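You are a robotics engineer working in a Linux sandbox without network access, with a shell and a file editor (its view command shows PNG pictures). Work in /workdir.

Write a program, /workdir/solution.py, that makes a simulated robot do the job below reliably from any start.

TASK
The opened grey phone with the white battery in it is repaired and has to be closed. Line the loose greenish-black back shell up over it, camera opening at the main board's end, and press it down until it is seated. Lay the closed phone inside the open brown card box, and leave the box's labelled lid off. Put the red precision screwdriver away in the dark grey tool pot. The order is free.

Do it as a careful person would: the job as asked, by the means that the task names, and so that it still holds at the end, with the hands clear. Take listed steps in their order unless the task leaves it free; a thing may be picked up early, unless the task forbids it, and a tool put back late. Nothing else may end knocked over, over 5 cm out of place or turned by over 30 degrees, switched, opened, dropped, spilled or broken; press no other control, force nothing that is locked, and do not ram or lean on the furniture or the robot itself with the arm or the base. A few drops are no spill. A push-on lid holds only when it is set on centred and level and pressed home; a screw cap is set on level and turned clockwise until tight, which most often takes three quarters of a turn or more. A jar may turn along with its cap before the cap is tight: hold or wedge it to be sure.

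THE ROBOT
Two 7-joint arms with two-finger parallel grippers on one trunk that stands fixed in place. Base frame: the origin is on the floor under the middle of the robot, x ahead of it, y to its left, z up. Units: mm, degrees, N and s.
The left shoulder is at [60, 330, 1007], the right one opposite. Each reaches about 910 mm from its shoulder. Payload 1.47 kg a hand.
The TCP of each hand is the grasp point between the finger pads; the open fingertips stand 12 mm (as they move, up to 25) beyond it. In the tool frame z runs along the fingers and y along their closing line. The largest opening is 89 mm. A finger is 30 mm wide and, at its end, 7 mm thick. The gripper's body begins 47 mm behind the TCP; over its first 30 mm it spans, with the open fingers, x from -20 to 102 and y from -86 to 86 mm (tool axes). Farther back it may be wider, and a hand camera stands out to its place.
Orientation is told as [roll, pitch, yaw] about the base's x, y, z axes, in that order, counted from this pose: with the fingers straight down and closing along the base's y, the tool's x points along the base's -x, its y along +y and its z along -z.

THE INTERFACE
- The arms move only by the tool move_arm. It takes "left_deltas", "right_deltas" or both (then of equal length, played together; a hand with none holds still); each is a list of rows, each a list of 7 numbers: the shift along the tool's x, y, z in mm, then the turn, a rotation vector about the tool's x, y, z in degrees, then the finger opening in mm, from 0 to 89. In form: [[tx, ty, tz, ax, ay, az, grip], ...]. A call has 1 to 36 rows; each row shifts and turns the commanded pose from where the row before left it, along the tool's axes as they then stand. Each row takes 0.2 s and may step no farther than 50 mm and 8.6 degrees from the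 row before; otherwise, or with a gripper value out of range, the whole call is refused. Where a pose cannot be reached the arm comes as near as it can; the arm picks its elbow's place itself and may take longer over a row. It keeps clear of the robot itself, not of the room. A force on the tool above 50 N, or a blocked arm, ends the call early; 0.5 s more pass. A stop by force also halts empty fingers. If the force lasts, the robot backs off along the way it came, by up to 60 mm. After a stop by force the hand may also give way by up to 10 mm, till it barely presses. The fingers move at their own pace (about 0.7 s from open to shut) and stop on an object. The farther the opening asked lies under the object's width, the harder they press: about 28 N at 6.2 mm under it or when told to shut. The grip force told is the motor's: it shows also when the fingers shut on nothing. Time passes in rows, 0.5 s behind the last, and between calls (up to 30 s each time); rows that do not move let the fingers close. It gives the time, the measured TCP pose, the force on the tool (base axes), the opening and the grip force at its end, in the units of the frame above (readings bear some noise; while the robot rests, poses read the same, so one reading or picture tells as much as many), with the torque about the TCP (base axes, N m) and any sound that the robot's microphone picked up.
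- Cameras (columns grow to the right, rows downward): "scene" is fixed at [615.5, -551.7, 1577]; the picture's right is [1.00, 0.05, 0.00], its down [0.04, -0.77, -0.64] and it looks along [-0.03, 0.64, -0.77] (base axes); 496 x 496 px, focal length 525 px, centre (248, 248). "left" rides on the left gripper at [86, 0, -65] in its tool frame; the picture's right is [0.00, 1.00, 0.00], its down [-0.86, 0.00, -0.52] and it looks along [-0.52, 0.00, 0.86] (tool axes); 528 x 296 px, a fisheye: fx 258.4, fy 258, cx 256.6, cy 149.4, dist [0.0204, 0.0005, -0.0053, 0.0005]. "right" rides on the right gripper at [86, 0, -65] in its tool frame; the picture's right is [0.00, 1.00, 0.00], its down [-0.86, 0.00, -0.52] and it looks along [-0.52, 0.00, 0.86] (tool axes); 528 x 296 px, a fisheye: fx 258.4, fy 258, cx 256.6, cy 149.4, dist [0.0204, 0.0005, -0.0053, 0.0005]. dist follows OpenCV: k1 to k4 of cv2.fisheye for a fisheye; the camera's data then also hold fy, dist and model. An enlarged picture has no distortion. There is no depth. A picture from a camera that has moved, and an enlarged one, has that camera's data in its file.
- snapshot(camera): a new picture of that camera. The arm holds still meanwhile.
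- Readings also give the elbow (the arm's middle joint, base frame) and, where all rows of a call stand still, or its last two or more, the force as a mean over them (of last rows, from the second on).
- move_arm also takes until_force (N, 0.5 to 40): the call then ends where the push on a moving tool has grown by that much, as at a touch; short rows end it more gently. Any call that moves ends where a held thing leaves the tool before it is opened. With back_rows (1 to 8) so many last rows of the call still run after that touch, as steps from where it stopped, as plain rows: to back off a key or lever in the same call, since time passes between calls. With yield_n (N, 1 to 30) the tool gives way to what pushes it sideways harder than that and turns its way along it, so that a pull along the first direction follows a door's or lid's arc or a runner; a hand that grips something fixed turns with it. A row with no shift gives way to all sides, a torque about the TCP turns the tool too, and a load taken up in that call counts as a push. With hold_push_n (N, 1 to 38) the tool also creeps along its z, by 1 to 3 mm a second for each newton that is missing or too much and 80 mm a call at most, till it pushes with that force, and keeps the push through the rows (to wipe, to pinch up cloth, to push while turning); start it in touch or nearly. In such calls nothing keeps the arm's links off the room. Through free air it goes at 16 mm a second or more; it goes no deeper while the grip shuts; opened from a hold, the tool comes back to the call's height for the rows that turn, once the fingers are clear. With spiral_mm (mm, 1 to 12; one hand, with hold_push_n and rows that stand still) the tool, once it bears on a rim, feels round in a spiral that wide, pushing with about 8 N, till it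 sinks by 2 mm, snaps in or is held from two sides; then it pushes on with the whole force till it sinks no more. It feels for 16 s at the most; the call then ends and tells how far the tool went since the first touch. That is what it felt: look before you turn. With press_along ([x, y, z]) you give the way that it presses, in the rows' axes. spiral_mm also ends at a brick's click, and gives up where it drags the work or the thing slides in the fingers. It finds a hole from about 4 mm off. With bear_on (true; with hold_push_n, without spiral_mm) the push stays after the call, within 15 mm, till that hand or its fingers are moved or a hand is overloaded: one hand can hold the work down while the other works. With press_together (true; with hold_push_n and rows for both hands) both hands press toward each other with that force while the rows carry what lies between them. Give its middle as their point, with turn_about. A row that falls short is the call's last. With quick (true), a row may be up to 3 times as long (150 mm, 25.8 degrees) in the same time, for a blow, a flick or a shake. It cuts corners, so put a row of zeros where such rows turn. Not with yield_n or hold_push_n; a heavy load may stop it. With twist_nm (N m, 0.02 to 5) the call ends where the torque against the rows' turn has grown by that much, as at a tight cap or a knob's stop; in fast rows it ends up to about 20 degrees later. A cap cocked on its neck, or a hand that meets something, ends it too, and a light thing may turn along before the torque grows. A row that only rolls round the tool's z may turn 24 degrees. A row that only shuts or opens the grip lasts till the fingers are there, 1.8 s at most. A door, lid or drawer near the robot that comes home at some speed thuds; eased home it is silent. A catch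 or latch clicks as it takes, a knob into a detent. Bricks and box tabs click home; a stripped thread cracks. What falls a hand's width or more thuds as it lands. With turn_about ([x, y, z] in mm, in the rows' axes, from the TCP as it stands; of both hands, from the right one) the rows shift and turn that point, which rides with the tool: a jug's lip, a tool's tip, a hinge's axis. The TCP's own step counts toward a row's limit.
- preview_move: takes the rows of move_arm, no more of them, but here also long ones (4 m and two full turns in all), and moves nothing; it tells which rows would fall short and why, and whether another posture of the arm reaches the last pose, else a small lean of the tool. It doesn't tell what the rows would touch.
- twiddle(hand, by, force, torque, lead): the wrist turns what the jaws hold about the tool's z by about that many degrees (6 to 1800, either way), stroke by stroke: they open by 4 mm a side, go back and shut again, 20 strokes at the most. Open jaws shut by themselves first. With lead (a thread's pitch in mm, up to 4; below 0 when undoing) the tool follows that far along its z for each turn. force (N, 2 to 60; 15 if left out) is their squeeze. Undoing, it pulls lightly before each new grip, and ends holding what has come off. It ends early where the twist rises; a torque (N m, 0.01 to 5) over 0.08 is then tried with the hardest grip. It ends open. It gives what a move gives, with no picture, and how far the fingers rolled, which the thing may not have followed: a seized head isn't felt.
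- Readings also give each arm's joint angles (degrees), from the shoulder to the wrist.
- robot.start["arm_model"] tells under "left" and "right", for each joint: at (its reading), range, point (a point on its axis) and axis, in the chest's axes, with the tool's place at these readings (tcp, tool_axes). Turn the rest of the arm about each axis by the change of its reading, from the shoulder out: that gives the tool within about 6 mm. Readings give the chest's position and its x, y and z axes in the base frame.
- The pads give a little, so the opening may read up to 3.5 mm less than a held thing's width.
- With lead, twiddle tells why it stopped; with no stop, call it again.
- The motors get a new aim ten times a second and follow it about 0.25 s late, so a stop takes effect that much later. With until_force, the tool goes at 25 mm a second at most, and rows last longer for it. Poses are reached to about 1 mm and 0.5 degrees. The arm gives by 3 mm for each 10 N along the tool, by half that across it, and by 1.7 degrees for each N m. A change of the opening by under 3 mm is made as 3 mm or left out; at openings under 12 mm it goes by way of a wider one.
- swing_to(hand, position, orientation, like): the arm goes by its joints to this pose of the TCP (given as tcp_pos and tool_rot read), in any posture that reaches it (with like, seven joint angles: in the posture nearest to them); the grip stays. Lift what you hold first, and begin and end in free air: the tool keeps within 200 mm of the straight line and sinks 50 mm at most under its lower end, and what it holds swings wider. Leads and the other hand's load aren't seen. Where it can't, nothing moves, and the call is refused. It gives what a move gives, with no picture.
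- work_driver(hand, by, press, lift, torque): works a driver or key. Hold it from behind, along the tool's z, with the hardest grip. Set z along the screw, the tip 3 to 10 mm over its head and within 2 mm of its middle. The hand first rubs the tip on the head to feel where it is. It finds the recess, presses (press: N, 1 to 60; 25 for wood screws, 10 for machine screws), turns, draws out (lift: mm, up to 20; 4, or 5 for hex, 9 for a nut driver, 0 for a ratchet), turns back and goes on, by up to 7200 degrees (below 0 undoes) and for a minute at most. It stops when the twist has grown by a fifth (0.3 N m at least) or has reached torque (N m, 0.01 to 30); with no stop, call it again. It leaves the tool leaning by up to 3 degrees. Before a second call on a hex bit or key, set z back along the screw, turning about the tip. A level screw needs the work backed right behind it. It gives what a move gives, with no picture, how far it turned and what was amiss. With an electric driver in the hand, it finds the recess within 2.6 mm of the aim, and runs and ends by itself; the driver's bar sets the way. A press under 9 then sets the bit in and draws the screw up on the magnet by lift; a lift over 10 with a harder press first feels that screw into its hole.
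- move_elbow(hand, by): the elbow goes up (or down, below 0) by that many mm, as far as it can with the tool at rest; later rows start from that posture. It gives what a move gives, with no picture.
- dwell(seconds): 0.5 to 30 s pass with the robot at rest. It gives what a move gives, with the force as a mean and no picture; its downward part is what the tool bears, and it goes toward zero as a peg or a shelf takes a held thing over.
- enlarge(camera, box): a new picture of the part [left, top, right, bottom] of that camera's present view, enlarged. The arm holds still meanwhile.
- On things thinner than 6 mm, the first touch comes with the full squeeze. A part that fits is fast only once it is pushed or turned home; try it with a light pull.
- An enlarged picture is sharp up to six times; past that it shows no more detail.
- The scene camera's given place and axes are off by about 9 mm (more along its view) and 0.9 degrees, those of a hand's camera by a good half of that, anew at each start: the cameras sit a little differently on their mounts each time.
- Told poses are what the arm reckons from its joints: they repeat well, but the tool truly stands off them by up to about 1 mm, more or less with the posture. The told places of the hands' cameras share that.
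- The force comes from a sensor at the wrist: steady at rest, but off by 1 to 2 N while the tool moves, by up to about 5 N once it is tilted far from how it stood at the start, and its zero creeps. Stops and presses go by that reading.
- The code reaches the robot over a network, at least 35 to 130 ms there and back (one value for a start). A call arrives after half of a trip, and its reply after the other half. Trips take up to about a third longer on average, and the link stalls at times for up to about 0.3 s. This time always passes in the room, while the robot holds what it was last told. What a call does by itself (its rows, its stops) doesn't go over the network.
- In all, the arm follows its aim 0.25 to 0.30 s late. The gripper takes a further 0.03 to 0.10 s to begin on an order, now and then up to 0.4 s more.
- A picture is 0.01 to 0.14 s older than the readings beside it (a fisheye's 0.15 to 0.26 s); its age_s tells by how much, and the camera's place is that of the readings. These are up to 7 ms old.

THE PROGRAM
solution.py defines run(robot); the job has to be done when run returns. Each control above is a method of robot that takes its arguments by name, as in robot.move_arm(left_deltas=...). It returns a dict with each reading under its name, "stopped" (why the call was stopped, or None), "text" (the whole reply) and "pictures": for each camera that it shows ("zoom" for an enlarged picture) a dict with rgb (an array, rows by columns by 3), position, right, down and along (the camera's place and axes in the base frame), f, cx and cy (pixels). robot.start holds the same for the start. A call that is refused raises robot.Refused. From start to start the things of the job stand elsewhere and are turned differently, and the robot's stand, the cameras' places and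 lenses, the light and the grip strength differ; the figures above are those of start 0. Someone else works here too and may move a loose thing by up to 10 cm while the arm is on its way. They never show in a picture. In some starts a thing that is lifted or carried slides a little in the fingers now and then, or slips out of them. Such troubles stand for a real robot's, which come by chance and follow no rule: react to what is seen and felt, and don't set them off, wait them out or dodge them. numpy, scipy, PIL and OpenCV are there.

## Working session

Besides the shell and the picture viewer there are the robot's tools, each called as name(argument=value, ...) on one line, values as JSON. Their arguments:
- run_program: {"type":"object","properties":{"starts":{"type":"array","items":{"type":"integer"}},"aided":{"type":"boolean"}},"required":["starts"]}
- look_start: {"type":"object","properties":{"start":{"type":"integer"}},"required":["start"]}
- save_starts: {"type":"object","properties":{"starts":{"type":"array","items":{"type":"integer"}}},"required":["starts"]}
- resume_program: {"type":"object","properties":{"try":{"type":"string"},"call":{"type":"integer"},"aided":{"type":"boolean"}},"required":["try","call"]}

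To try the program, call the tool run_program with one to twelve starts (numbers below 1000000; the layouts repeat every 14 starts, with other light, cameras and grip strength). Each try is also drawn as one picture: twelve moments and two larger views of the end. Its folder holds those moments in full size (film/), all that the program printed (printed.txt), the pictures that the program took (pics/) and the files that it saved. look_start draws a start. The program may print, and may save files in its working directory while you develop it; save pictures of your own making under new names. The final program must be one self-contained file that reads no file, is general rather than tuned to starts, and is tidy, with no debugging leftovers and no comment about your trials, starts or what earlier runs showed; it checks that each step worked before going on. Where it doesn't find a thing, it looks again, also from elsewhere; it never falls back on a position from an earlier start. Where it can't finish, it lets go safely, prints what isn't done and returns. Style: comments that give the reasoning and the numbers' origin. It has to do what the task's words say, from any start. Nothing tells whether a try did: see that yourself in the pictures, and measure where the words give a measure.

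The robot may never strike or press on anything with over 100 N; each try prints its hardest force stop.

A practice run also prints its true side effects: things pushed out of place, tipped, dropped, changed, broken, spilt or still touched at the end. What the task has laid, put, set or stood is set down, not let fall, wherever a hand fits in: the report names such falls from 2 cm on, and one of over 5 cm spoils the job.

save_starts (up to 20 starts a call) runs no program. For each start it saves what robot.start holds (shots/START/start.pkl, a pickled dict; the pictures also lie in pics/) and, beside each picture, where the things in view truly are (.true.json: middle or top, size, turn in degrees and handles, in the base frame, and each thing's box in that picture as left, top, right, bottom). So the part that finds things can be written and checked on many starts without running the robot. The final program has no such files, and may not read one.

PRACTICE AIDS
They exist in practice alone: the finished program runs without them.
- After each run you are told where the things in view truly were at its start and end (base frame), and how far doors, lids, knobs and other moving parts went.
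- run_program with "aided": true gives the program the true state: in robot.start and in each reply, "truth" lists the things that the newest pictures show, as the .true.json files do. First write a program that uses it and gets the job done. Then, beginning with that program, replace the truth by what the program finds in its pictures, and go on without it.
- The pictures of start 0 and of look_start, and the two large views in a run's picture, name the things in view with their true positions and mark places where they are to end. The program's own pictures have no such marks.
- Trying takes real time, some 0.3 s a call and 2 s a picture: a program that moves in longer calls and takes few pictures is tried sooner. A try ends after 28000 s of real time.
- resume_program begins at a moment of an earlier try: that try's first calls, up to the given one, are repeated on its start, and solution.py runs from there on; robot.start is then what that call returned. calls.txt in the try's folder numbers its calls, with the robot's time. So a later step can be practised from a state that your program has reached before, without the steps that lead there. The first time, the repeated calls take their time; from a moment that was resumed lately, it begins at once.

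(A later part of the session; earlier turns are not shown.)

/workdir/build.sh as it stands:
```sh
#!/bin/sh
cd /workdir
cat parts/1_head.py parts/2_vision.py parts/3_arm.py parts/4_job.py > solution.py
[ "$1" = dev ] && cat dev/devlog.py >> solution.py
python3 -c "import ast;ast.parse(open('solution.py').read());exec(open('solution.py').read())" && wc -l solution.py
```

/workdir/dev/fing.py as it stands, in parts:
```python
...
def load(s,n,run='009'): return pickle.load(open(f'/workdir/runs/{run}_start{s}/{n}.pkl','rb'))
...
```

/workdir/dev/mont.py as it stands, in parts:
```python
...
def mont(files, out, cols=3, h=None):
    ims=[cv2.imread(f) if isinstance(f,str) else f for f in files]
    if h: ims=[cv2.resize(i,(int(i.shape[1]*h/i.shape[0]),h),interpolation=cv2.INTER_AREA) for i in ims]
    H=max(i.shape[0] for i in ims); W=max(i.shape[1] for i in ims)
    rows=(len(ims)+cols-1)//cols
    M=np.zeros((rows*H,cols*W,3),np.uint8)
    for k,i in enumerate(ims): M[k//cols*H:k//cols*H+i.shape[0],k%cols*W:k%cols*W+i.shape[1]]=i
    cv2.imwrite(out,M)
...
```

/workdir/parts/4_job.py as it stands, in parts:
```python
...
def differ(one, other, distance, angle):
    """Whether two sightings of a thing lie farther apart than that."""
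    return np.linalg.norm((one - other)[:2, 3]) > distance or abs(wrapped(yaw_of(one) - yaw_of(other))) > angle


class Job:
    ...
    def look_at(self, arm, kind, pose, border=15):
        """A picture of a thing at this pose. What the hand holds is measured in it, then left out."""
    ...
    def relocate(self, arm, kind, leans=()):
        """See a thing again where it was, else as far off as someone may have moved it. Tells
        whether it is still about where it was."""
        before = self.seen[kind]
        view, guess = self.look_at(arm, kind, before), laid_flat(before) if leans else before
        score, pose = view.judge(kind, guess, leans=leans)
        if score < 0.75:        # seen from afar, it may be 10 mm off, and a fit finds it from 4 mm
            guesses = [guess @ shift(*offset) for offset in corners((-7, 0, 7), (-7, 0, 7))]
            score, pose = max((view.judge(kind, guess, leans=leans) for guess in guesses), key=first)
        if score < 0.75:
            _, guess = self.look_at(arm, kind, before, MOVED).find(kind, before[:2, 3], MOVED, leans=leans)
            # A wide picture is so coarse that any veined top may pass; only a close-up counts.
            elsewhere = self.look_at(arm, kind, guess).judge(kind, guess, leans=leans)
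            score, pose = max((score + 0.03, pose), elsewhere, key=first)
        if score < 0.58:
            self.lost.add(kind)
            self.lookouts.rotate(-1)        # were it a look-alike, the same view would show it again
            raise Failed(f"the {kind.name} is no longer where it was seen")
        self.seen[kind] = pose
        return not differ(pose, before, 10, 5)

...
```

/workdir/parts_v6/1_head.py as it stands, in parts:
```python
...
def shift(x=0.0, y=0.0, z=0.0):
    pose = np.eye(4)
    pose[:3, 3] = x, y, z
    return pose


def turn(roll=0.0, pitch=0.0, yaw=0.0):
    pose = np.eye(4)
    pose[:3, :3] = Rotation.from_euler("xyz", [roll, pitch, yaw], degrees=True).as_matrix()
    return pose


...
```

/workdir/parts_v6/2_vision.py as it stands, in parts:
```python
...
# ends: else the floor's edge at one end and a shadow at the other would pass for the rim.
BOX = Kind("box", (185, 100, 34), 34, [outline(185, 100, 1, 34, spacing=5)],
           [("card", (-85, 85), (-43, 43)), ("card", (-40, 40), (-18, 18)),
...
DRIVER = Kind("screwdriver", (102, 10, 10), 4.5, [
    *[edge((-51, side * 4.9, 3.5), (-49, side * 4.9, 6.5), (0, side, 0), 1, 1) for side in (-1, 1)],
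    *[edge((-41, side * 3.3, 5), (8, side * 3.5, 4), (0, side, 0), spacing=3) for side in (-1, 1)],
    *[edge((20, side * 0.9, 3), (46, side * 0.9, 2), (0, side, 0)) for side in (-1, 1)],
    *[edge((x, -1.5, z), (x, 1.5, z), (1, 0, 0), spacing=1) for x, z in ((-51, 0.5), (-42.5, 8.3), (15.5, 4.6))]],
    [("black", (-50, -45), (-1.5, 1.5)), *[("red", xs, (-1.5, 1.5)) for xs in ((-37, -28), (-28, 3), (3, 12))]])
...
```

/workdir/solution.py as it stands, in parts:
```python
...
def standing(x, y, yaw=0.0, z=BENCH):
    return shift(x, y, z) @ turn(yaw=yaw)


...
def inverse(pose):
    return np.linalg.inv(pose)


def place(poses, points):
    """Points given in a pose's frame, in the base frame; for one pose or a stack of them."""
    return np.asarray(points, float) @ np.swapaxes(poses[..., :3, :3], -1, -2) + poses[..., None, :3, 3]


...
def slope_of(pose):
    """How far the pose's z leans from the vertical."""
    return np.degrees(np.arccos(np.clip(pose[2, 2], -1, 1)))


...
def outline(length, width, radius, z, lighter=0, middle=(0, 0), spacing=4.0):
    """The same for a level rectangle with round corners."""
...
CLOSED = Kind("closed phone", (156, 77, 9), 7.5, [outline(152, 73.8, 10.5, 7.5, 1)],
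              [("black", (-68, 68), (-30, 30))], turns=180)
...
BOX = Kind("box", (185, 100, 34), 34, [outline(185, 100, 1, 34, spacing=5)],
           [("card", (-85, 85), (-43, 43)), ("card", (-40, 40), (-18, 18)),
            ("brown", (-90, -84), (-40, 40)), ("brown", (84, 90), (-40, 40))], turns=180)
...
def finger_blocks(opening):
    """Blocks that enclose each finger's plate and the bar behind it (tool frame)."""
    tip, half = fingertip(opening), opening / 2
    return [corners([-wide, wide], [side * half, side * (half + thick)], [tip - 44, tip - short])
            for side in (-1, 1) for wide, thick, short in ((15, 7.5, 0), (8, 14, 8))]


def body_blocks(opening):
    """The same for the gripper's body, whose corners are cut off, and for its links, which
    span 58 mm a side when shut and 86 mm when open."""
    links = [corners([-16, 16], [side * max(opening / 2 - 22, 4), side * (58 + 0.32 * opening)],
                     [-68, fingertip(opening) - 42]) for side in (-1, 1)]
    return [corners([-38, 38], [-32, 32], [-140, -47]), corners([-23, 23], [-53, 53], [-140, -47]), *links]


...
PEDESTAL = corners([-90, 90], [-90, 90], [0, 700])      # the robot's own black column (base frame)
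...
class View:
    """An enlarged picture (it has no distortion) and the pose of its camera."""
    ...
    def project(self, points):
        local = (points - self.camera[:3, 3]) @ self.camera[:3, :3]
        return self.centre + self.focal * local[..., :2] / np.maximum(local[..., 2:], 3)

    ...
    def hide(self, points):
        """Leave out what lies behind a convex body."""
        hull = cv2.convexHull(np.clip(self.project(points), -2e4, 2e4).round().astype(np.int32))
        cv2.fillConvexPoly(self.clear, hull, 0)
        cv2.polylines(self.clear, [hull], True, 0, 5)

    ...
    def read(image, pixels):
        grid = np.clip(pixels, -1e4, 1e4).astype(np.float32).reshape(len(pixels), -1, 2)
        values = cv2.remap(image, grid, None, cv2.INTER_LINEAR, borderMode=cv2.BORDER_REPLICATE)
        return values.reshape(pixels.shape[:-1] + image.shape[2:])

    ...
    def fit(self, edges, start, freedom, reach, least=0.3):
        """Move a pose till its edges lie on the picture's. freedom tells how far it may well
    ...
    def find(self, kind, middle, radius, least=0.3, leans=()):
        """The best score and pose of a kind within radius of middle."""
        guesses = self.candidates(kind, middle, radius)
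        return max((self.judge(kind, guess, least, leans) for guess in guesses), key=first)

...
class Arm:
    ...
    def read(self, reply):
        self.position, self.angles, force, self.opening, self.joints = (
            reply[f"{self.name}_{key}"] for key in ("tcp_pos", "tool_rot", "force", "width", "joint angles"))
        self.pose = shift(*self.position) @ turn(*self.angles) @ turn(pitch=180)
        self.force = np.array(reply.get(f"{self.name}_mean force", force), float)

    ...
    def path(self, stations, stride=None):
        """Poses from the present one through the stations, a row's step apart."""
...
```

View /tmp/m.png

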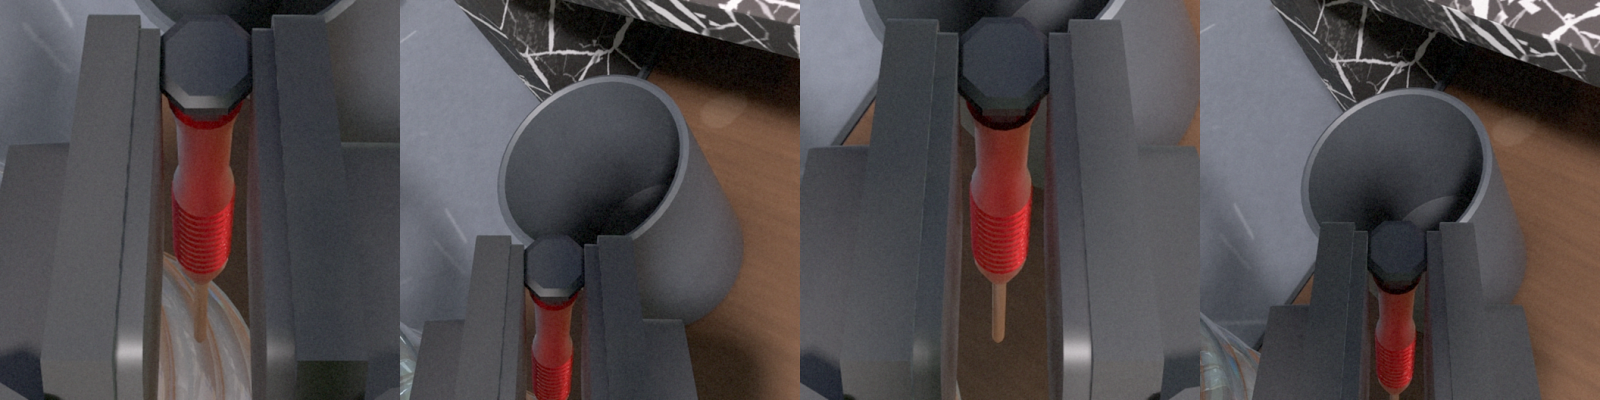

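```bash
cd /workdir; ./build.sh dev
```

```text
1499 solution.py
```

run_program(starts=[1520,1534,1548,1562], aided=true)

```text
start 1520: the program ran to its end; ended at 250 s after 122 calls; force stops 0; side effects: none; picture: runs/033_start1520/film.png
truly, at the start (base frame, mm): opened grey phone middle [765.0, -79.0, 753.0], turned -90.0 degrees; brown card job box top [548.0, 266.0, 752.0], turned 1.0 degrees; red precision screwdriver middle [594.0, -121.0, 754.0], turned 0.0 degrees; grey tool pot middle [905.0, 324.0, 790.0], turned -13.0 degrees; brown card job box middle [548.0, 266.0, 767.0], turned 1.0 degrees; black back shell middle [640.0, -220.0, 754.0], turned -90.0 degrees; loudspeaker module middle [701.0, -99.0, 755.0], turned -90.0 degrees; blue bottle cap middle [788.0, 329.0, 1061.0], turned -50.0 degrees; large water bottle middle [788.0, 329.0, 907.0], turned -50.0 degrees; white phone battery middle [751.0, -79.0, 755.0], turned -90.0 degrees; brown card job box lid middle [580.0, 450.0, 758.0], turned -90.0 degrees
truly, at the end (base frame, mm): opened grey phone middle [553.0, 268.0, 757.0], turned -89.0 degrees; brown card job box top [548.0, 267.0, 752.0], turned 0.0 degrees; red precision screwdriver middle [914.0, 320.0, 796.0], turned -5.0 degrees; grey tool pot middle [908.0, 314.0, 790.0], turned -12.0 degrees; brown card job box lid middle [580.0, 450.0, 758.0], turned -90.0 degrees; blue bottle cap middle [788.0, 329.0, 1061.0], turned -50.0 degrees; loudspeaker module middle [489.0, 247.0, 758.0], turned -89.0 degrees; white phone battery middle [540.0, 268.0, 759.0], turned -89.0 degrees; black back shell middle [553.0, 268.0, 759.0], turned -89.0 degrees; brown card job box middle [548.0, 267.0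, 767.0], turned 0.0 degrees; large water bottle middle [788.0, 329.0, 907.0], turned -50.0 degrees
truly, parts that move: grey phone power key slides from 0 (shut) to 1 (open) mm: -0 at the start, -0 to -0 on the way, -0 at the end; black phone power key slides from 0 (shut) to 1 (open) mm: -0 at the start, -0 to -0 on the way, -0 at the end; clear swing hood turns from 0 (shut) to 72 (open) degrees: -0 at the start, -0 to -0 on the way, -0 at the end; watch bracelet end turns from 0 (shut) to 100 (open) degrees: -0 at the start, -0 to -0 on the way, -0 at the end
 | 29 pics 463 s real

start 1534: the program ran to its end; ended at 247 s after 120 calls; force stops 0; side effects: none; picture: runs/033_start1534/film.png
truly, at the start (base frame, mm): opened grey phone middle [765.0, -79.0, 753.0], turned -90.0 degrees; brown card job box top [548.0, 266.0, 752.0], turned 1.0 degrees; red precision screwdriver middle [594.0, -121.0, 754.0], turned 0.0 degrees; grey tool pot middle [905.0, 324.0, 790.0], turned -13.0 degrees; brown card job box middle [548.0, 266.0, 767.0], turned 1.0 degrees; black back shell middle [640.0, -220.0, 754.0], turned -90.0 degrees
truly, at the end (base frame, mm): opened grey phone middle [550.0, 267.0, 757.0], turned -89.0 degrees; brown card job box top [547.0, 267.0, 752.0], turned 0.0 degrees; red precision screwdriver middle [914.0, 305.0, 804.0], turned 59.0 degrees; grey tool pot middle [905.0, 325.0, 790.0], turned -13.0 degrees; brown card job box lid middle [580.0, 450.0, 758.0], turned -90.0 degrees; blue bottle cap middle [788.0, 329.0, 1061.0], turned -50.0 degrees; white phone battery middle [536.0, 266.0, 759.0], turned -89.0 degrees; black back shell middle [550.0, 267.0, 759.0], turned -89.0 degrees; brown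 card job box middle [547.0, 267.0, 767.0], turned 0.0 degrees; black main board middle [600.0, 267.0, 759.0], turned -89.0 degrees; large water bottle middle [788.0, 329.0, 907.0], turned -50.0 degrees
truly, parts that move: grey phone power key slides from 0 (shut) to 1 (open) mm: -0 at the start, -0 to -0 on the way, -0 at the end; black phone power key slides from 0 (shut) to 1 (open) mm: -0 at the start, -0 to -0 on the way, -0 at the end; clear swing hood turns from 0 (shut) to 72 (open) degrees: -0 at the start, -0 to -0 on the way, -0 at the end; watch bracelet end turns from 0 (shut) to 100 (open) degrees: -0 at the start, -0 to -0 on the way, -0 at the end
 | 29 pics 459 s real

start 1548: the program ran to its end; ended at 250 s after 124 calls; force stops 0; side effects: none; picture: runs/033_start1548/film.png
truly, at the start (base frame, mm): opened grey phone middle [765.0, -79.0, 753.0], turned -90.0 degrees; brown card job box top [548.0, 266.0, 752.0], turned 1.0 degrees; red precision screwdriver middle [594.0, -121.0, 754.0], turned 0.0 degrees; grey tool pot middle [905.0, 324.0, 790.0], turned -13.0 degrees; brown card job box middle [548.0, 266.0, 767.0], turned 1.0 degrees; blue bottle cap middle [788.0, 329.0, 1061.0], turned -50.0 degrees; brown card job box lid middle [580.0, 450.0, 758.0], turned -90.0 degrees; large water bottle middle [788.0, 329.0, 907.0], turned -50.0 degrees
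truly, at the end (base frame, mm): opened grey phone middle [551.0, 267.0, 757.0], turned -89.0 degrees; brown card job box top [547.0, 268.0, 752.0], turned 0.0 degrees; red precision screwdriver middle [914.0, 309.0, 802.0], turned 44.0 degrees; grey tool pot middle [904.0, 325.0, 790.0], turned -11.0 degrees; brown card job box lid middle [580.0, 450.0, 758.0], turned -90.0 degrees; blue bottle cap middle [788.0, 329.0, 1061.0], turned -50.0 degrees; loudspeaker module middle [487.0, 245.0, 758.0], turned -89.0 degrees; white phone battery middle [537.0, 266.0, 759.0], turned -89.0 degrees; black back shell middle [551.0, 267.0, 759.0], turned -88.0 degrees; brown card job box middle [547.0, 268.0, 767.0], turned 0.0 degrees; large water bottle middle [788.0, 329.0, 907.0], turned -50.0 degrees
truly, parts that move: grey phone power key slides from 0 (shut) to 1 (open) mm: -0 at the start, -0 to -0 on the way, -0 at the end; black phone power key slides from 0 (shut) to 1 (open) mm: -0 at the start, -0 to -0 on the way, -0 at the end; watch bracelet end turns from 0 (shut) to 100 (open) degrees: -0 at the start, -0 to -0 on the way, -0 at the end; clear swing hood turns from 0 (shut) to 72 (open) degrees: -0 at the start, -0 to -0 on the way, -0 at the end
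 | 31 pics 475 s real

start 1562: the program ran to its end; ended at 304 s after 154 calls; force stops 0; side effects: none; picture: runs/033_start1562/film.png
truly, at the start (base frame, mm): opened grey phone middle [765.0, -79.0, 753.0], turned -90.0 degrees; brown card job box top [548.0, 266.0, 752.0], turned 1.0 degrees; red precision screwdriver middle [594.0, -121.0, 754.0], turned 0.0 degrees; grey tool pot middle [905.0, 324.0, 790.0], turned -13.0 degrees; brown card job box middle [548.0, 266.0, 767.0], turned 1.0 degrees; blue bottle cap middle [788.0, 329.0, 1061.0], turned -50.0 degrees; black back shell middle [640.0, -220.0, 754.0], turned -90.0 degrees; large water bottle middle [788.0, 329.0, 907.0], turned -50.0 degrees; loudspeaker module middle [701.0, -98.0, 755.0], turned -90.0 degrees; brown card job box lid middle [580.0, 450.0, 758.0], turned -90.0 degrees; white phone battery middle [751.0, -79.0, 755.0], turned -90.0 degrees
truly, at the end (base frame, mm): opened grey phone middle [551.0, 266.0, 757.0], turned -89.0 degrees; brown card job box top [548.0, 266.0, 752.0], turned 1.0 degrees; red precision screwdriver middle [912.0, 320.0, 796.0], turned -23.0 degrees; grey tool pot middle [908.0, 315.0, 790.0], turned -12.0 degrees; brown card job box lid middle [580.0, 450.0, 758.0], turned -90.0 degrees; blue bottle cap middle [788.0, 329.0, 1061.0], turned -50.0 degrees; loudspeaker module middle [487.0, 246.0, 758.0], turned -89.0 degrees; white phone battery middle [537.0, 265.0, 759.0], turned -89.0 degrees; black back shell middle [551.0, 266.0, 759.0], turned -89.0 degrees; brown card job box middle [548.0, 266.0, 767.0], turned 1.0 degrees; large water bottle middle [788.0, 329.0, 907.0], turned -50.0 degrees
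truly, parts that move: grey phone power key slides from 0 (shut) to 1 (open) mm: -0 at the start, -0 to -0 on the way, -0 at the end; black phone power key slides from 0 (shut) to 1 (open) mm: -0 at the start, -0 to -0 on the way, -0 at the end; clear swing hood turns from 0 (shut) to 72 (open) degrees: -0 at the start, -0 to -0 on the way, -0 at the end; watch bracelet end turns from 0 (shut) to 100 (open) degrees: -0 at the start, -0 to -0 on the way, -0 at the end
the phone doesn't go down into the box. x1 | 36 pics 549 s real
```

```bash
cd /workdir; ./build.sh; for s in 1520 1534 1548 1562; do echo "== $s"; grep -E "pot|touch|joints|swing|travel . \[ ?[789]" runs/033_start$s/log.txt | tail -14 | cut -c1-170; done; echo; grep -B14 -A3 "Trouble" runs/033_start1562/log.txt | cut -c1-190
```

```text
1377 solution.py
== 1520
167  v22 find pot 0.21 c0.76 (996.3 202.5 749.6 y0.0 t0)  T[905, 324, 790] y-13.0 t0 z[750.0, 830.0]
181   #91 touch off [-0.4 -0.2  0.5 -0.2 -0.3 -0.2] z 776.4 stopped
193   #98 touch off [ 0.9 -0.6  0.5 -0.  -0.4  0. ] z 776.7 stopped
214   #106 touch off [-0.3 -0.   0.4  0.1  0.3  0.1] z 778.8 stopped
219  #110 travel l [837. 238. 941.  36.  50.  -4.] n 32 m 7 top 941 overbox 0
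227    joints [ 45.  58. -50.  72. -22.  30.  54.]
227   swing 0
227  v28 judge pot 0.96 c0.99 (903.7 323.2 751.5 y0.0 t0)  T[905, 324, 790] y-13.0 t0 z[750.0, 830.0]
227  #113 travel l [904. 289. 942.  39.  61.   0.] n 4 m 1 top 942 overbox 0
230    joints [ 29.  75. -52.  43. -18.  39.  63.]
238   #116 touch off [-0.3 -0.8  1.8  0.5  0.  -0.3] z 848.4 stopped
242  #118 travel l [838. 228. 942.  39.  61.   0.] n 3 m -0 top 942 
244    joints [ 50.  66. -58.  71. -24.  33.  71.]
Done: put the screwdriver in the pot.
== 1534
160  v22 find pot 0.12 c0.63 (986.5 209.4 750.2 y0.0 t0)  T[905, 324, 790] y-13.0 t0 z[750.0, 830.0]
174   #88 touch off [-0.2  0.5  0.1  0.1  0.1 -0.1] z 776.0 stopped
186   #95 touch off [ 0.4  0.2 -0.1 -0.3 -0.2 -0.2] z 776.1 stopped
206   #103 touch off [ 0.2  0.2 -0.2  0.  -0.   0.1] z 778.2 stopped
211  #107 travel l [839. 242. 940.  36.  50.  -4.] n 32 m 7 top 940 overbox 0
219    joints [ 48.  63. -58.  73.  -7.  29.  46.]
219   swing 2
219  v28 judge pot 0.96 c1.00 (904.2 323.8 751.6 y0.0 t0)  T[905, 324, 790] y-13.0 t0 z[750.0, 830.0]
219  #110 travel l [898. 286. 942.  29.  67.  13.] n 15 m 3 top 942 overbox 0
224    joints [ 35.  80. -66.  46.  -4.  37.  68.]
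232   #113 touch off [-0.8 -1.2  6.2  0.3 -0.1 -0.3] z 853.6 stopped
236  #115 travel l [833. 224. 943.  32.  69.  10.] n 3 m 0 top 943 
238    joints [ 56.  75. -71.  72.  -8.  32.  75.]
Done: put the screwdriver in the pot.
== 1548
227  v30 judge pot 0.14 c0.99 (897.0 326.3 749.7 y0.0 t0)  T[905, 324, 790] y-13.0 t0 z[750.0, 830.0]
227  v30 judge pot 0.10 c0.96 (896.2 331.4 750.0 y0.0 t0)  T[905, 324, 790] y-13.0 t0 z[750.0, 830.0]
227  v30 judge pot 0.41 c0.99 (903.3 324.3 749.7 y0.0 t0)  T[905, 324, 790] y-13.0 t0 z[750.0, 830.0]
227  v30 judge pot 0.43 c0.99 (907.0 330.1 744.6 y0.0 t0)  T[905, 324, 790] y-13.0 t0 z[750.0, 830.0]
227  v30 judge pot 0.18 c0.95 (902.9 332.4 749.8 y0.0 t0)  T[905, 324, 790] y-13.0 t0 z[750.0, 830.0]
227  v30 judge pot 0.27 c0.99 (906.7 321.9 750.8 y0.0 t0)  T[905, 324, 790] y-13.0 t0 z[750.0, 830.0]
227  v30 judge pot 0.95 c0.99 (905.2 324.3 751.5 y0.0 t0)  T[905, 324, 790] y-13.0 t0 z[750.0, 830.0]
227  v30 judge pot 0.25 c0.96 (909.1 333.6 748.9 y0.0 t0)  T[905, 324, 790] y-13.0 t0 z[750.0, 830.0]
227  #115 travel l [897. 285. 940.  45.  64.  -5.] n 4 m 6 top 942 overbox 0
230    joints [ 40.  91. -88.  51.  28.  34.  48.]
237   #118 touch off [-1.  -0.6  9.1  0.9 -0.1 -0.8] z 854.4 stopped
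241  #120 travel l [836. 242. 941.  36.  50.  -4.] n 12 m 1 top 1071 
245    joints [ 55.  77. -76.  73.  31.  31.  25.]
Done: put the screwdriver in the pot.
== 1562
220  v29 find pot 0.14 c1.00 (1019.4 208.2 750.1 y0.0 t0)  T[905, 324, 790] y-13.0 t0 z[750.0, 830.0]
234   #122 touch off [ 0.  -0.4 -0.1  0.3  0.2  0.1] z 775.8 stopped
245   #129 touch off [ 0.3  0.3 -0.2  0.1  0.1  0. ] z 776.0 stopped
265   #137 touch off [-0.1 -0.2  0.2  0.  -0.  -0.1] z 778.6 stopped
270  #141 travel l [838. 242. 941.  36.  50.  -4.] n 32 m 7 top 941 overbox 0
278    joints [ 53.  72. -70.  72.  17.  30.  32.]
278   swing 0
278  v35 judge pot 0.93 c0.99 (903.5 324.7 751.6 y0.0 t0)  T[905, 324, 790] y-13.0 t0 z[750.0, 830.0]
278  #144 travel l [904. 291. 942.  39.  61.   0.] n 4 m 2 top 942 overbox 0
281    joints [ 35.  84. -76.  45.  16.  37.  50.]
289   #147 touch off [-0.7 -0.2  1.7  0.1 -0.1  0.2] z 848.7 stopped
293  #149 travel l [838. 230. 942.  39.  61.   0.] n 3 m 0 top 942 
295    joints [ 56.  80. -76.  71.  13.  32.  52.]
Done: put the screwdriver in the pot.

129  v16 judge box 0.74 c0.71 (547.4 264.8 747.7 y1.3 t0)  T[548, 266, 767] y1.0 t0 z[750.0, 784.0]
129  v16 judge box 0.49 c0.70 (542.7 259.2 748.8 y1.1 t0)  T[548, 266, 767] y1.0 t0 z[750.0, 784.0]
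129  v16 judge box 0.38 c0.71 (542.7 264.8 747.7 y1.2 t0)  T[548, 266, 767] y1.0 t0 z[750.0, 784.0]
129  v16 judge box 0.29 c0.60 (541.3 273.0 748.6 y0.2 t0)  T[548, 266, 767] y1.0 t0 z[750.0, 784.0]
129  v16 judge box 0.83 c0.71 (547.0 259.3 748.8 y1.1 t0)  T[548, 266, 767] y1.0 t0 z[750.0, 784.0]
129  v16 judge box 0.74 c0.71 (547.4 264.8 747.7 y1.3 t0)  T[548, 266, 767] y1.0 t0 z[750.0, 784.0]
129  v16 judge box 0.58 c0.61 (547.0 273.1 748.3 y0.8 t0)  T[548, 266, 767] y1.0 t0 z[750.0, 784.0]
129  v16 judge box 0.01 c0.01 (555.4 259.7 748.6 y1.1 t0)  T[548, 266, 767] y1.0 t0 z[750.0, 784.0]
129  v16 judge box 0.01 c0.01 (555.8 265.1 747.6 y1.2 t0)  T[548, 266, 767] y1.0 t0 z[750.0, 784.0]
129  v16 judge box 0.00 c0.00 (557.6 273.1 748.6 y0.2 t0)  T[548, 266, 767] y1.0 t0 z[750.0, 784.0]
129  #68 travel r [529. 259. 840.   0.  30.   1.] n 5 m 12 top 840 
133  v17 hold 0.85 d [-0.   0.2 -0.3] [ 0.2  0.4 -0. ] (550.6 259.3 785.2 y1.3 t12)  T[551, 260, 793] y-89.0 t12 z[773.0, 812.0]
133  v17 fit box 0.62 (547.2 259.6 749.0 y1.3 t0)  T[548, 266, 767] y1.0 t0 z[750.0, 784.0]
136   #73 touch off [-0.  -0.   7.1 -0.1 -0.   0. ] z 805.2 stopped
Trouble (lay the closed phone in the box): the phone doesn't go down into the box.
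137  #74 travel r [738. -80. 799.   0.  43.  -0.] n 17 m 10 top 837 
142    joints [ 12.  46.   9.  90. -84.  17.  92.]
146   #77 touch off [-0.1  1.  -1.  -0.   0.1 -0.1] z 772.7 stopped
```

```bash
cd /workdir; grep -E " v1[5-7] " runs/033_start1562/log.txt | head -4 | cut -c1-150; python3 - <<'E'
import cv2,sys,pickle,numpy as np
sys.path.insert(0,'/workdir/dev'); from mont import mont
exec(open('/workdir/solution.py').read())
ims=[]
for n in (16,17):
    p=pickle.load(open(f'/workdir/runs/033_start1562/v{n}.pkl','rb')); v=View(p['pic'],p['camera'])
    im=cv2.resize((255*(p['pic']['rgb'][...,::-1]/255.)**.7).astype(np.uint8),None,fx=1.5,fy=1.5,interpolation=cv2.INTER_CUBIC)
    for u in v.project(place(standing(547,259.3,1.1,748.8),BOX.edges[:,:3])): cv2.circle(im,tuple(int(x) for x in u*1.5),1,(0,255,255),-1)
    ims.append(im)
mont(ims,'/tmp/m.png',2)
E
```

```text
123  v15 hold 0.91 d [ 0.6 -0.2 -1.3] [-0.6  0.1  0.3] (766.6 -81.2 772.9 y0.7 t0)  T[766, -80, 780] y-89.0 t0 z[776.0, 784.0]
129  v16 hold 0.85 d [ 0.1 -0.1  0.1] [0.3 0.3 0. ] (553.5 146.7 811.0 y0.5 t13)  T[554, 148, 818] y-89.0 t12 z[798.0, 838.0]
129  v16 judge box 0.74 c0.71 (547.4 264.8 747.7 y1.3 t0)  T[548, 266, 767] y1.0 t0 z[750.0, 784.0]
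129  v16 judge box 0.49 c0.70 (542.7 259.2 748.8 y1.1 t0)  T[548, 266, 767] y1.0 t0 z[750.0, 784.0]
```

View /tmp/m.png

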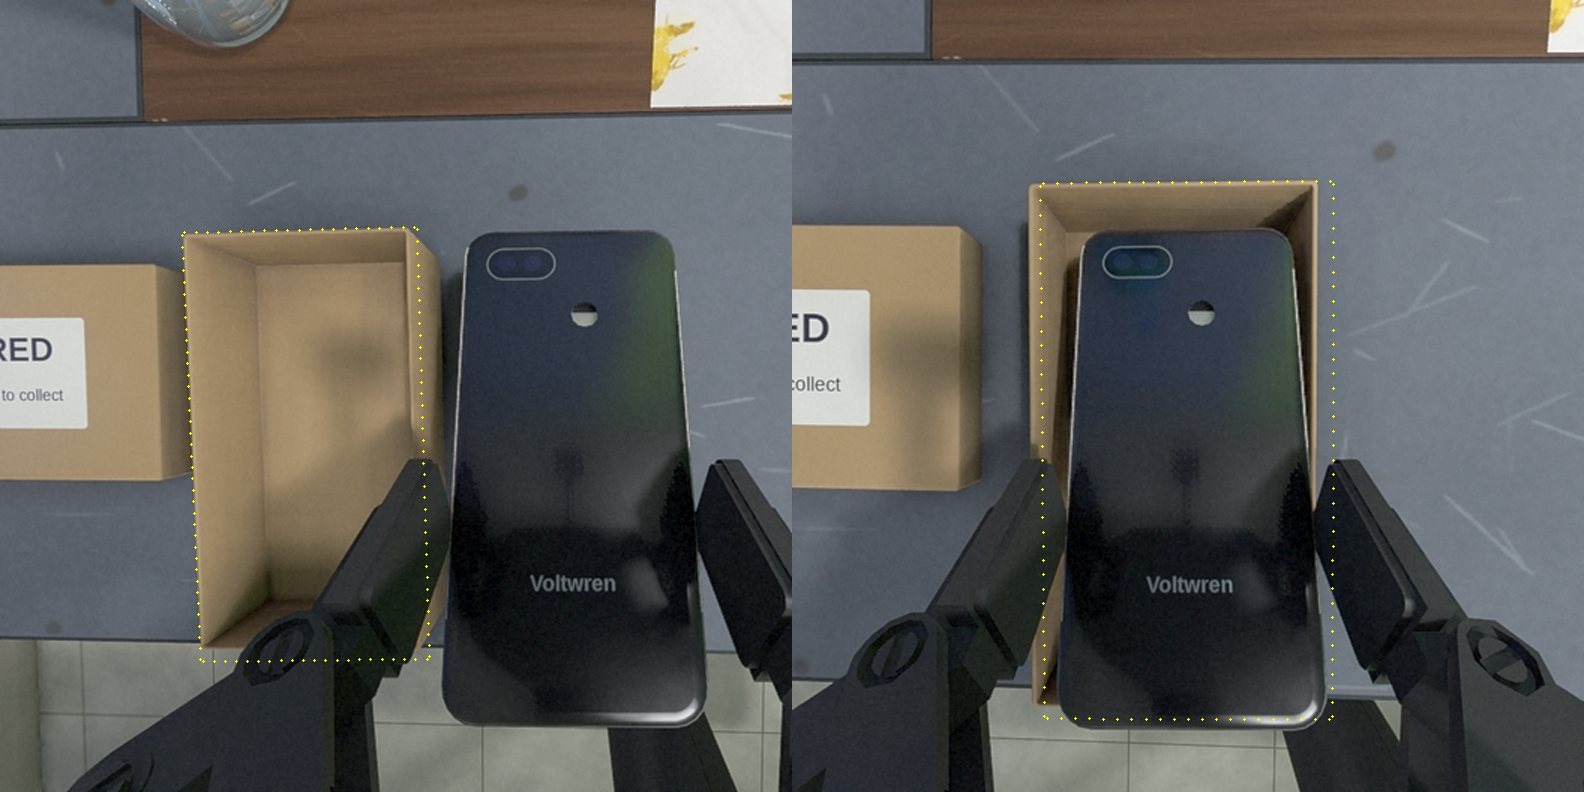

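```bash
cd /workdir; python3 - <<'E'
import json,glob
f=sorted(glob.glob('/workdir/shots/0/**/*scene*.true.json',recursive=True))[0]
d=json.load(open(f)); d=d if isinstance(d,list) else d.get('things',d)
for t in d:
    if 'box' in t['name']: print(t)
E
cat > dev/tbox.py <<'E'
import pickle,glob,sys,numpy as np
exec(open('/workdir/solution.py').read())
np.set_printoptions(suppress=True,precision=1,linewidth=200)
data=[]
for d in sorted(glob.glob('/workdir/runs/0[23]*_start*')):
    for f in sorted(glob.glob(d+'/v*.pkl')):
        try: p=pickle.load(open(f,'rb'))
        except Exception: continue
        t=p['truth'].get('brown card job box')
        if 'box' not in p.get('seen',{}) or not t or p['pic']['f']<150: continue
        if p['load']=='closed phone': typ='held'
        elif p['load'] is None and 900<p['tool'][2,3]<935 and p['opening']>85 and 'closed phone' in p['seen']: typ='empty'
        else: continue
        if np.linalg.norm(p['tool'][:2,3]-t['centre'][:2])>170 or p['tool'][2,3]>935: continue
        if typ=='held':
            ph=p['tool']@p['hold']
            typ='above' if np.linalg.norm(ph[:2,3]-t['centre'][:2])<25 else 'station'
            if typ=='station' and slope_of(ph)<6: continue
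            if typ=='above' and ph[2,3]<775: typ='down'
        p['typ']=typ; p['f']=f[14:]; data.append(p)
pickle.dump(data,open('/tmp/boxdata.pkl','wb'))
import collections; print(collections.Counter(p['typ'] for p in data))
E
python3 dev/tbox.py
```

```text
{'name': 'brown card job box', 'top': [511.0, 153.0, 752.0], 'size': [174.0, 89.0], 'yaw': 84.0}
{'name': 'brown card job box', 'centre': [511.0, 153.0, 767.0], 'size': [185.0, 100.0, 34.0], 'yaw': 84.0, 'tilt': 0, 'foot_top_z': [750.0, 784.0], 'box': [189, 190, 257, 274]}
Counter({'empty': 217, 'above': 83, 'down': 70, 'station': 58})
```

```bash
cd /workdir; cat > dev/tbox2.py <<'E'
import pickle,sys,numpy as np
exec(open('/workdir/solution.py').read())
np.set_printoptions(suppress=True,precision=2,linewidth=200)
data=pickle.load(open('/tmp/boxdata.pkl','rb'))
def view(p):
    v=View(p['pic'],p['camera'])
    for b in finger_blocks(p['opening'])+body_blocks(p['opening']): v.hide(place(p['tool'],b))
    if p['load']: v.hide(place(p['tool']@p['hold'],CLOSED.hull))
    return v
def true(p):
    t=p['truth']['brown card job box']; return standing(*t['centre'][:2],t['yaw'])
if __name__=='__main__':
  for typ in ('empty','station','above'):
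    P=[p for p in data if p['typ']==typ][:90]; V=[view(p) for p in P]
    for L,W in ((185,100),(184,99),(183,98),(182,97),(181,96)):
        E=outline(L,W,1,34,spacing=5); R=[]
        for p,v in zip(P,V):
            s,q=v.fit(E,true(p),(5,5,2,0,0,4),4); R.append([s,*(inverse(true(p))@q)[:3,3]])
        R=np.array(R); print(typ,L,W,'score med %.2f p10 %.2f'%(np.median(R[:,0]),np.percentile(R[:,0],10)),'z med %.1f'%np.median(R[:,3]),'xy rms',np.sqrt((R[:,1:3]**2).mean(0)))
E
python3 dev/tbox2.py
```

```text
empty 185 100 score med 0.88 p10 0.77 z med -2.3 xy rms [1.34 1.  ]
empty 184 99 score med 0.94 p10 0.72 z med -1.3 xy rms [1.32 0.94]
empty 183 98 score med 0.96 p10 0.78 z med -1.4 xy rms [1.46 1.08]
empty 182 97 score med 0.93 p10 0.81 z med 0.1 xy rms [1.49 1.1 ]
empty 181 96 score med 0.87 p10 0.80 z med 1.3 xy rms [1.54 1.11]
station 185 100 score med 0.95 p10 0.50 z med -2.0 xy rms [1.12 1.29]
station 184 99 score med 0.97 p10 0.70 z med -0.9 xy rms [1.24 1.15]
station 183 98 score med 0.96 p10 0.63 z med 0.2 xy rms [1.52 1.33]
station 182 97 score med 0.95 p10 0.74 z med 1.0 xy rms [1.64 1.81]
station 181 96 score med 0.96 p10 0.73 z med 1.1 xy rms [1.53 2.26]
above 185 100 score med 0.96 p10 0.92 z med -2.1 xy rms [0.81 0.66]
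above 184 99 score med 0.96 p10 0.93 z med -1.2 xy rms [0.78 0.69]
above 183 98 score med 0.96 p10 0.92 z med -0.9 xy rms [0.76 0.74]
above 182 97 score med 0.96 p10 0.92 z med -0.4 xy rms [0.77 0.76]
above 181 96 score med 0.96 p10 0.91 z med 0.6 xy rms [0.84 0.82]
```

```bash
cd /workdir; cat > dev/tbox3.py <<'E'
exec(open('/workdir/dev/tbox2.py').read().split("if __name__")[0])
rng=np.random.default_rng(0)
for typ in ('above','down','empty'):
  P=[p for p in data if p['typ']==typ][:80]; V=[view(p) for p in P]
  for L,W in ((185,100),(184,99)):
    E=outline(L,W,1,34,spacing=5)
    for off in (0,6.5):
      for asides in ((0,),(0,-4,4)):
        R=[]
        for p,v in zip(P,V):
            b=p['seen']['box'] if off==0 else true(p)@shift(0,off*(1 if len(R)%2 else -1),-1)
            s,q=max((v.fit(E,b@shift(y=a),(3,2,2,0,0,1),3,.15) for a in asides),key=first); e=(inverse(true(p))@q)[:2,3]; R.append([s,*abs(e)])
        R=np.array(R); print(typ,L,'off',off,asides,'accepted wrong(>3.5)',((R[:,0]>=.55)&(R[:,2]>3.5)).sum(),'rejected',(R[:,0]<.55).sum(),'of',len(R),'ey max ok %.1f'%R[R[:,0]>=.55,2].max(),'p90 %.1f'%np.percentile(R[:,2],90))
E
python3 dev/tbox3.py
```

```text
above 185 off 0 (0,) accepted wrong(>3.5) 0 rejected 0 of 80 ey max ok 2.1 p90 1.5
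above 185 off 0 (0, -4, 4) accepted wrong(>3.5) 0 rejected 0 of 80 ey max ok 2.1 p90 1.4
above 185 off 6.5 (0,) accepted wrong(>3.5) 74 rejected 6 of 80 ey max ok 8.0 p90 7.0
above 185 off 6.5 (0, -4, 4) accepted wrong(>3.5) 2 rejected 2 of 80 ey max ok 6.4 p90 2.6
above 184 off 0 (0,) accepted wrong(>3.5) 0 rejected 0 of 80 ey max ok 2.2 p90 1.6
above 184 off 0 (0, -4, 4) accepted wrong(>3.5) 0 rejected 0 of 80 ey max ok 2.2 p90 1.5
above 184 off 6.5 (0,) accepted wrong(>3.5) 71 rejected 9 of 80 ey max ok 8.0 p90 7.3
above 184 off 6.5 (0, -4, 4) accepted wrong(>3.5) 2 rejected 1 of 80 ey max ok 5.1 p90 2.0
down 185 off 0 (0,) accepted wrong(>3.5) 0 rejected 0 of 70 ey max ok 2.9 p90 1.3
down 185 off 0 (0, -4, 4) accepted wrong(>3.5) 0 rejected 0 of 70 ey max ok 2.9 p90 1.3
down 185 off 6.5 (0,) accepted wrong(>3.5) 54 rejected 15 of 70 ey max ok 8.0 p90 7.6
down 185 off 6.5 (0, -4, 4) accepted wrong(>3.5) 1 rejected 4 of 70 ey max ok 6.4 p90 2.8
down 184 off 0 (0,) accepted wrong(>3.5) 0 rejected 0 of 70 ey max ok 2.9 p90 1.4
down 184 off 0 (0, -4, 4) accepted wrong(>3.5) 0 rejected 0 of 70 ey max ok 2.9 p90 1.4
down 184 off 6.5 (0,) accepted wrong(>3.5) 58 rejected 11 of 70 ey max ok 8.4 p90 7.4
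down 184 off 6.5 (0, -4, 4) accepted wrong(>3.5) 1 rejected 0 of 70 ey max ok 11.1 p90 2.2
empty 185 off 0 (0,) accepted wrong(>3.5) 1 rejected 1 of 80 ey max ok 4.2 p90 1.9
empty 185 off 0 (0, -4, 4) accepted wrong(>3.5) 0 rejected 0 of 80 ey max ok 3.1 p90 2.1
empty 185 off 6.5 (0,) accepted wrong(>3.5) 59 rejected 14 of 80 ey max ok 8.9 p90 7.6
empty 185 off 6.5 (0, -4, 4) accepted wrong(>3.5) 3 rejected 3 of 80 ey max ok 7.0 p90 2.2
empty 184 off 0 (0,) accepted wrong(>3.5) 2 rejected 1 of 80 ey max ok 5.0 p90 2.1
empty 184 off 0 (0, -4, 4) accepted wrong(>3.5) 0 rejected 0 of 80 ey max ok 3.2 p90 2.3
empty 184 off 6.5 (0,) accepted wrong(>3.5) 69 rejected 11 of 80 ey max ok 8.7 p90 7.6
empty 184 off 6.5 (0, -4, 4) accepted wrong(>3.5) 6 rejected 1 of 80 ey max ok 7.3 p90 3.1
```

```bash
cd /workdir; cp -r parts parts_v7; python3 - <<'E'
p='parts/4_job.py'; s=open(p).read()
old='''        before = self.seen[kind]
        support, pose = self.look_at(arm, kind, before, 8).fit(kind.edges, before, (3, 2, 2, 0, 0, 1), 3, 0.15)
        # Seen along its length, only the screwdriver's sides can be relied on: half the score.
        if support < (0.35 if kind is DRIVER else 0.55) or differ(pose, before, 6, 3):
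'''
new='''        before = self.seen[kind]
        view = self.look_at(arm, kind, before, 8)
        # From the side the box's rim hardly stands out against its flank, so it may be 6 mm off.
        asides = (0, -4, 4) if kind is BOX else (0,)
        support, pose = max((view.fit(kind.edges, before @ shift(y=aside), (3, 2, 2, 0, 0, 1), 3, 0.15)
                             for aside in asides), key=first)
        # Seen along its length, only the screwdriver's sides can be relied on: half the score.
        if support < (0.35 if kind is DRIVER else 0.55) or differ(pose, before, 6 + max(asides), 3):
'''
assert old in s; open(p,'w').write(s.replace(old,new))
p='parts/1_head.py'; s=open(p).read()
old='[outline(185, 100, 1, 34, spacing=5)]'; assert old in s; open(p,'w').write(s.replace(old,'[outline(184, 99, 1, 34, spacing=5)]'))
E
sed -n 112,122p runs/033_start1520/calls.txt | tr '\n' ';'
cat parts/1_head.py parts/2_vision.py parts/3_arm.py > solution.py; cat >> solution.py <<'E'
import pickle
def run(robot):
    np.set_printoptions(suppress=True,precision=1)
    def tell(tag,r,save=False):
        s=robot.snapshot(camera='left'); T={t['name']:t for t in s['truth'] if 'centre' in t}
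        print(tag,r['left_tcp_pos'],r['left_force'],r['left_width'],[(T[k]['centre'],T[k]['tilt']) for k in ('grey tool pot','red precision screwdriver') if k in T])
        cv2.imwrite(tag+'.png',robot.enlarge(camera='left',box=[180,120,340,280])['pictures']['zoom']['rgb'][...,::-1])
    r=robot.start; tell('a0',r)
    def down(dz,g,n,**k):
        R=(turn(*r['left_tool_rot'])@turn(pitch=180))[:3,:3]; d=R.T@[0,0,dz/n]
        return robot.move_arm(left_deltas=[[*d,0,0,0,g]]*n+[[0]*6+[g]]*2,**k)
    for i,dz in enumerate((-45,-20,-10,-8,-6,-4)):
        r=down(dz,0,int(abs(dz)/3)+1); tell('a%d'%(i+1),r)
    r=robot.move_arm(left_deltas=[[0]*6+[16]]*5); tell('a7',r)
    r=down(30,16,3); tell('a8',r)
E
```

```text
112 227.3 s enlarge;113 227.5 s enlarge;114 229.8 s move_arm;115 235.5 s move_arm;116 237.8 s move_arm;117 239.6 s move_arm;118 242.1 s move_arm;119 244.2 s move_arm;120 244.3 s enlarge;121 245.6 s move_arm;122 250.2 s move_arm;Traceback (most recent call last):
  File "<stdin>", line 18, in <module>
AssertionError
```

resume_program(try="033_start1520", call=114, aided=true)

```text
start 1520: the program ran to its end; ended at 249 s after 26 calls; force stops 0; side effects: none; picture: runs/034_start1520/film.png
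truly, at the start (base frame, mm): opened grey phone middle [765.0, -79.0, 753.0], turned -90.0 degrees; brown card job box top [548.0, 266.0, 752.0], turned 1.0 degrees; red precision screwdriver middle [594.0, -121.0, 754.0], turned 0.0 degrees; grey tool pot middle [905.0, 324.0, 790.0], turned -13.0 degrees; brown card job box middle [548.0, 266.0, 767.0], turned 1.0 degrees; black back shell middle [640.0, -220.0, 754.0], turned -90.0 degrees; loudspeaker module middle [701.0, -99.0, 755.0], turned -90.0 degrees; blue bottle cap middle [788.0, 329.0, 1061.0], turned -50.0 degrees; large water bottle middle [788.0, 329.0, 907.0], turned -50.0 degrees; white phone battery middle [751.0, -79.0, 755.0], turned -90.0 degrees; brown card job box lid middle [580.0, 450.0, 758.0], turned -90.0 degrees
truly, at the end (base frame, mm): brown card job box top [548.0, 267.0, 752.0], turned 0.0 degrees; red precision screwdriver middle [912.0, 317.0, 796.0], turned 47.0 degrees; grey tool pot middle [908.0, 314.0, 790.0], turned -11.0 degrees; blue swing-hood box middle [1003.0, 278.0, 912.0], turned -90.0 degrees; clear swing hood middle [992.0, 278.0, 943.0], turned to -0.0 degrees (shut 0.0, open 72.0); large water bottle middle [788.0, 329.0, 907.0], turned -50.0 degrees; tall black gift box middle [1032.0, 364.0, 920.0], turned -90.0 degrees; tall black gift box lid middle [1032.0, 364.0, 946.0], turned -90.0 degrees; pink lip care carton middle [1066.0, 287.0, 932.0], turned -70.0 degrees; watch bracelet end middle [1010.0, 128.0, 897.0], turned to -0.0 degrees (shut 0.0, open 100.0); steel wristwatch middle [982.0, 112.0, 899.0], turned -62.0 degrees; white lotion bottle middle [1072.0, 210.0, 968.0], turned -63.0 degrees; teal hair tonic bottle middle [1097.0, 262.0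, 952.0], turned -60.0 degrees; blue bottle cap middle [788.0, 329.0, 1061.0], turned -50.0 degrees; small black screwdriver middle [904.0, 93.0, 753.0], turned 58.0 degrees; teal hair tonic bottle cap middle [1097.0, 262.0, 1015.0], turned -60.0 degrees
truly, parts that move: clear swing hood turns from 0 (shut) to 72 (open) degrees: -0 at the start, -0 to -0 on the way, -0 at the end; watch bracelet end turns from 0 (shut) to 100 (open) degrees: -0 at the start, -0 to -0 on the way, -0 at the end
a0 [903.7, 290.4, 941.3] [-0.8, -1.5, -1.8] 9.9 [([905.0, 324.0, 790.0], 0), ([913.0, 315.0, 896.0], 18)]
a1 [903.1, 290.9, 895.5] [-0.6, -1.6, -2.0] 9.9 [([905.0, 324.0, 790.0], 0), ([913.0, 316.0, 850.0], 18)]
a2 [903.6, 290.7, 875.5] [-0.8, -1.7, -2.0] 9.9 [([905.0, 324.0, 790.0], 0), ([913.0, 316.0, 830.0], 18)]
a3 [903.7, 290.9, 865.4] [-0.6, -1.6, -1.9] 9.9 [([905.0, 324.0, 790.0], 0), ([913.0, 316.0, 820.0], 18)]
a4 [903.6, 290.9, 857.6] [-0.6, -1.7, -2.1] 9.9 [([905.0, 324.0, 790.0], 0), ([913.0, 316.0, 812.0], 18)]
a5 [903.6, 290.8, 851.8] [-0.7, -1.5, -1.4] 9.9 [([906.0, 321.0, 790.0], 0), ([913.0, 316.0, 807.0], 18)]
a6 [903.7, 291.3, 848.1] [-0.5, -1.4, 0.0] 9.9 [([907.0, 317.0, 790.0], 0), ([913.0, 316.0, 803.0], 18)]
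a7 [903.9, 290.7, 848.8] [-0.8, -1.7, 1.2] 15.6 [([908.0, 315.0, 791.0], 3), ([915.0, 315.0, 804.0], 20)]
a8 [904.0, 290.7, 877.4] [-0.4, -1.6, -1.9] 16.1 [([908.0, 314.0, 790.0], 0), ([912.0, 317.0, 796.0], 36)]
```

```bash
cd /workdir; grep -n "outline(185" parts/*.py; sed -i 's/outline(185, 100, 1, 34, spacing=5)/outline(184, 99, 1, 34, spacing=5)/' parts/*.py; ./build.sh; diff final_v7.py solution.py; cat > dev/tbox4.py <<'E'
import pickle,glob,numpy as np
exec(open('/workdir/solution.py').read())
R={185:[],184:[]}; n=0
for d in sorted(glob.glob('/workdir/runs/03[13]_start*')+glob.glob('/workdir/runs/029_start*')):
    for f in sorted(glob.glob(d+'/v0[1-5].pkl')):
        p=pickle.load(open(f,'rb')); t=p['truth'].get('brown card job box')
        if p['tool'][2,3]<1080 or not t or not 120<p['pic']['f']<300: continue
        v=View(p['pic'],p['camera'])
        for b in finger_blocks(p['opening'])+body_blocks(p['opening']): v.hide(place(p['tool'],b))
        v.hide(PEDESTAL)
        for L,W in ((185,100),(184,99)):
            BOX.edges=outline(L,W,1,34,spacing=5); s,q=v.find(BOX,p['tool'][:2,3]+[120,0],340,.9)
            R[L].append((s,np.linalg.norm(q[:2,3]-t['centre'][:2])))
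for L,r in R.items():
    r=np.array(r); ok=r[:,1]<15; print(L,len(r),'right',np.sort(r[ok,0]).round(2),'wrong',np.sort(r[~ok,0]).round(2))
E
python3 dev/tbox4.py
```

```text
parts/2_vision.py:87:BOX = Kind("box", (185, 100, 34), 34, [outline(185, 100, 1, 34, spacing=5)],
1381 solution.py
180c180
< BOX = Kind("box", (185, 100, 34), 34, [outline(185, 100, 1, 34, spacing=5)],
---
> BOX = Kind("box", (185, 100, 34), 34, [outline(184, 99, 1, 34, spacing=5)],
908c908,912
<         support, pose = self.look_at(arm, kind, before, 8).fit(kind.edges, before, (3, 2, 2, 0, 0, 1), 3, 0.15)
---
>         view = self.look_at(arm, kind, before, 8)
>         # From the side the box's rim hardly stands out against its flank, so it may be 6 mm off.
>         asides = (0, -4, 4) if kind is BOX else (0,)
>         support, pose = max((view.fit(kind.edges, before @ shift(y=aside), (3, 2, 2, 0, 0, 1), 3, 0.15)
>                              for aside in asides), key=first)
910c914
<         if support < (0.35 if kind is DRIVER else 0.55) or differ(pose, before, 6, 3):
---
>         if support < (0.35 if kind is DRIVER else 0.55) or differ(pose, before, 6 + max(asides), 3):
185 37 right [0.65 0.66 0.67 0.68 0.69 0.7  0.73 0.73 0.75 0.76 0.77 0.78 0.78 0.79
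 0.79 0.79 0.79 0.8  0.83 0.84 0.86 0.87 0.87 0.88 0.88 0.88 0.89 0.9
 0.91 0.97 0.97] wrong [0.01 0.01 0.04 0.07 0.12 0.4 ]
184 37 right [0.63 0.69 0.69 0.74 0.74 0.75 0.79 0.8  0.8  0.8  0.82 0.83 0.83 0.85
 0.87 0.9  0.92 0.92 0.93 0.93 0.93 0.93 0.94 0.94 0.94 0.95 0.95 0.95
 0.95 0.96 0.96] wrong [0.01 0.01 0.05 0.08 0.12 0.3 ]
```

```bash
cd /workdir; cp solution.py final_v8.py; awk 'length>120' solution.py | wc -l
```

```text
0
```

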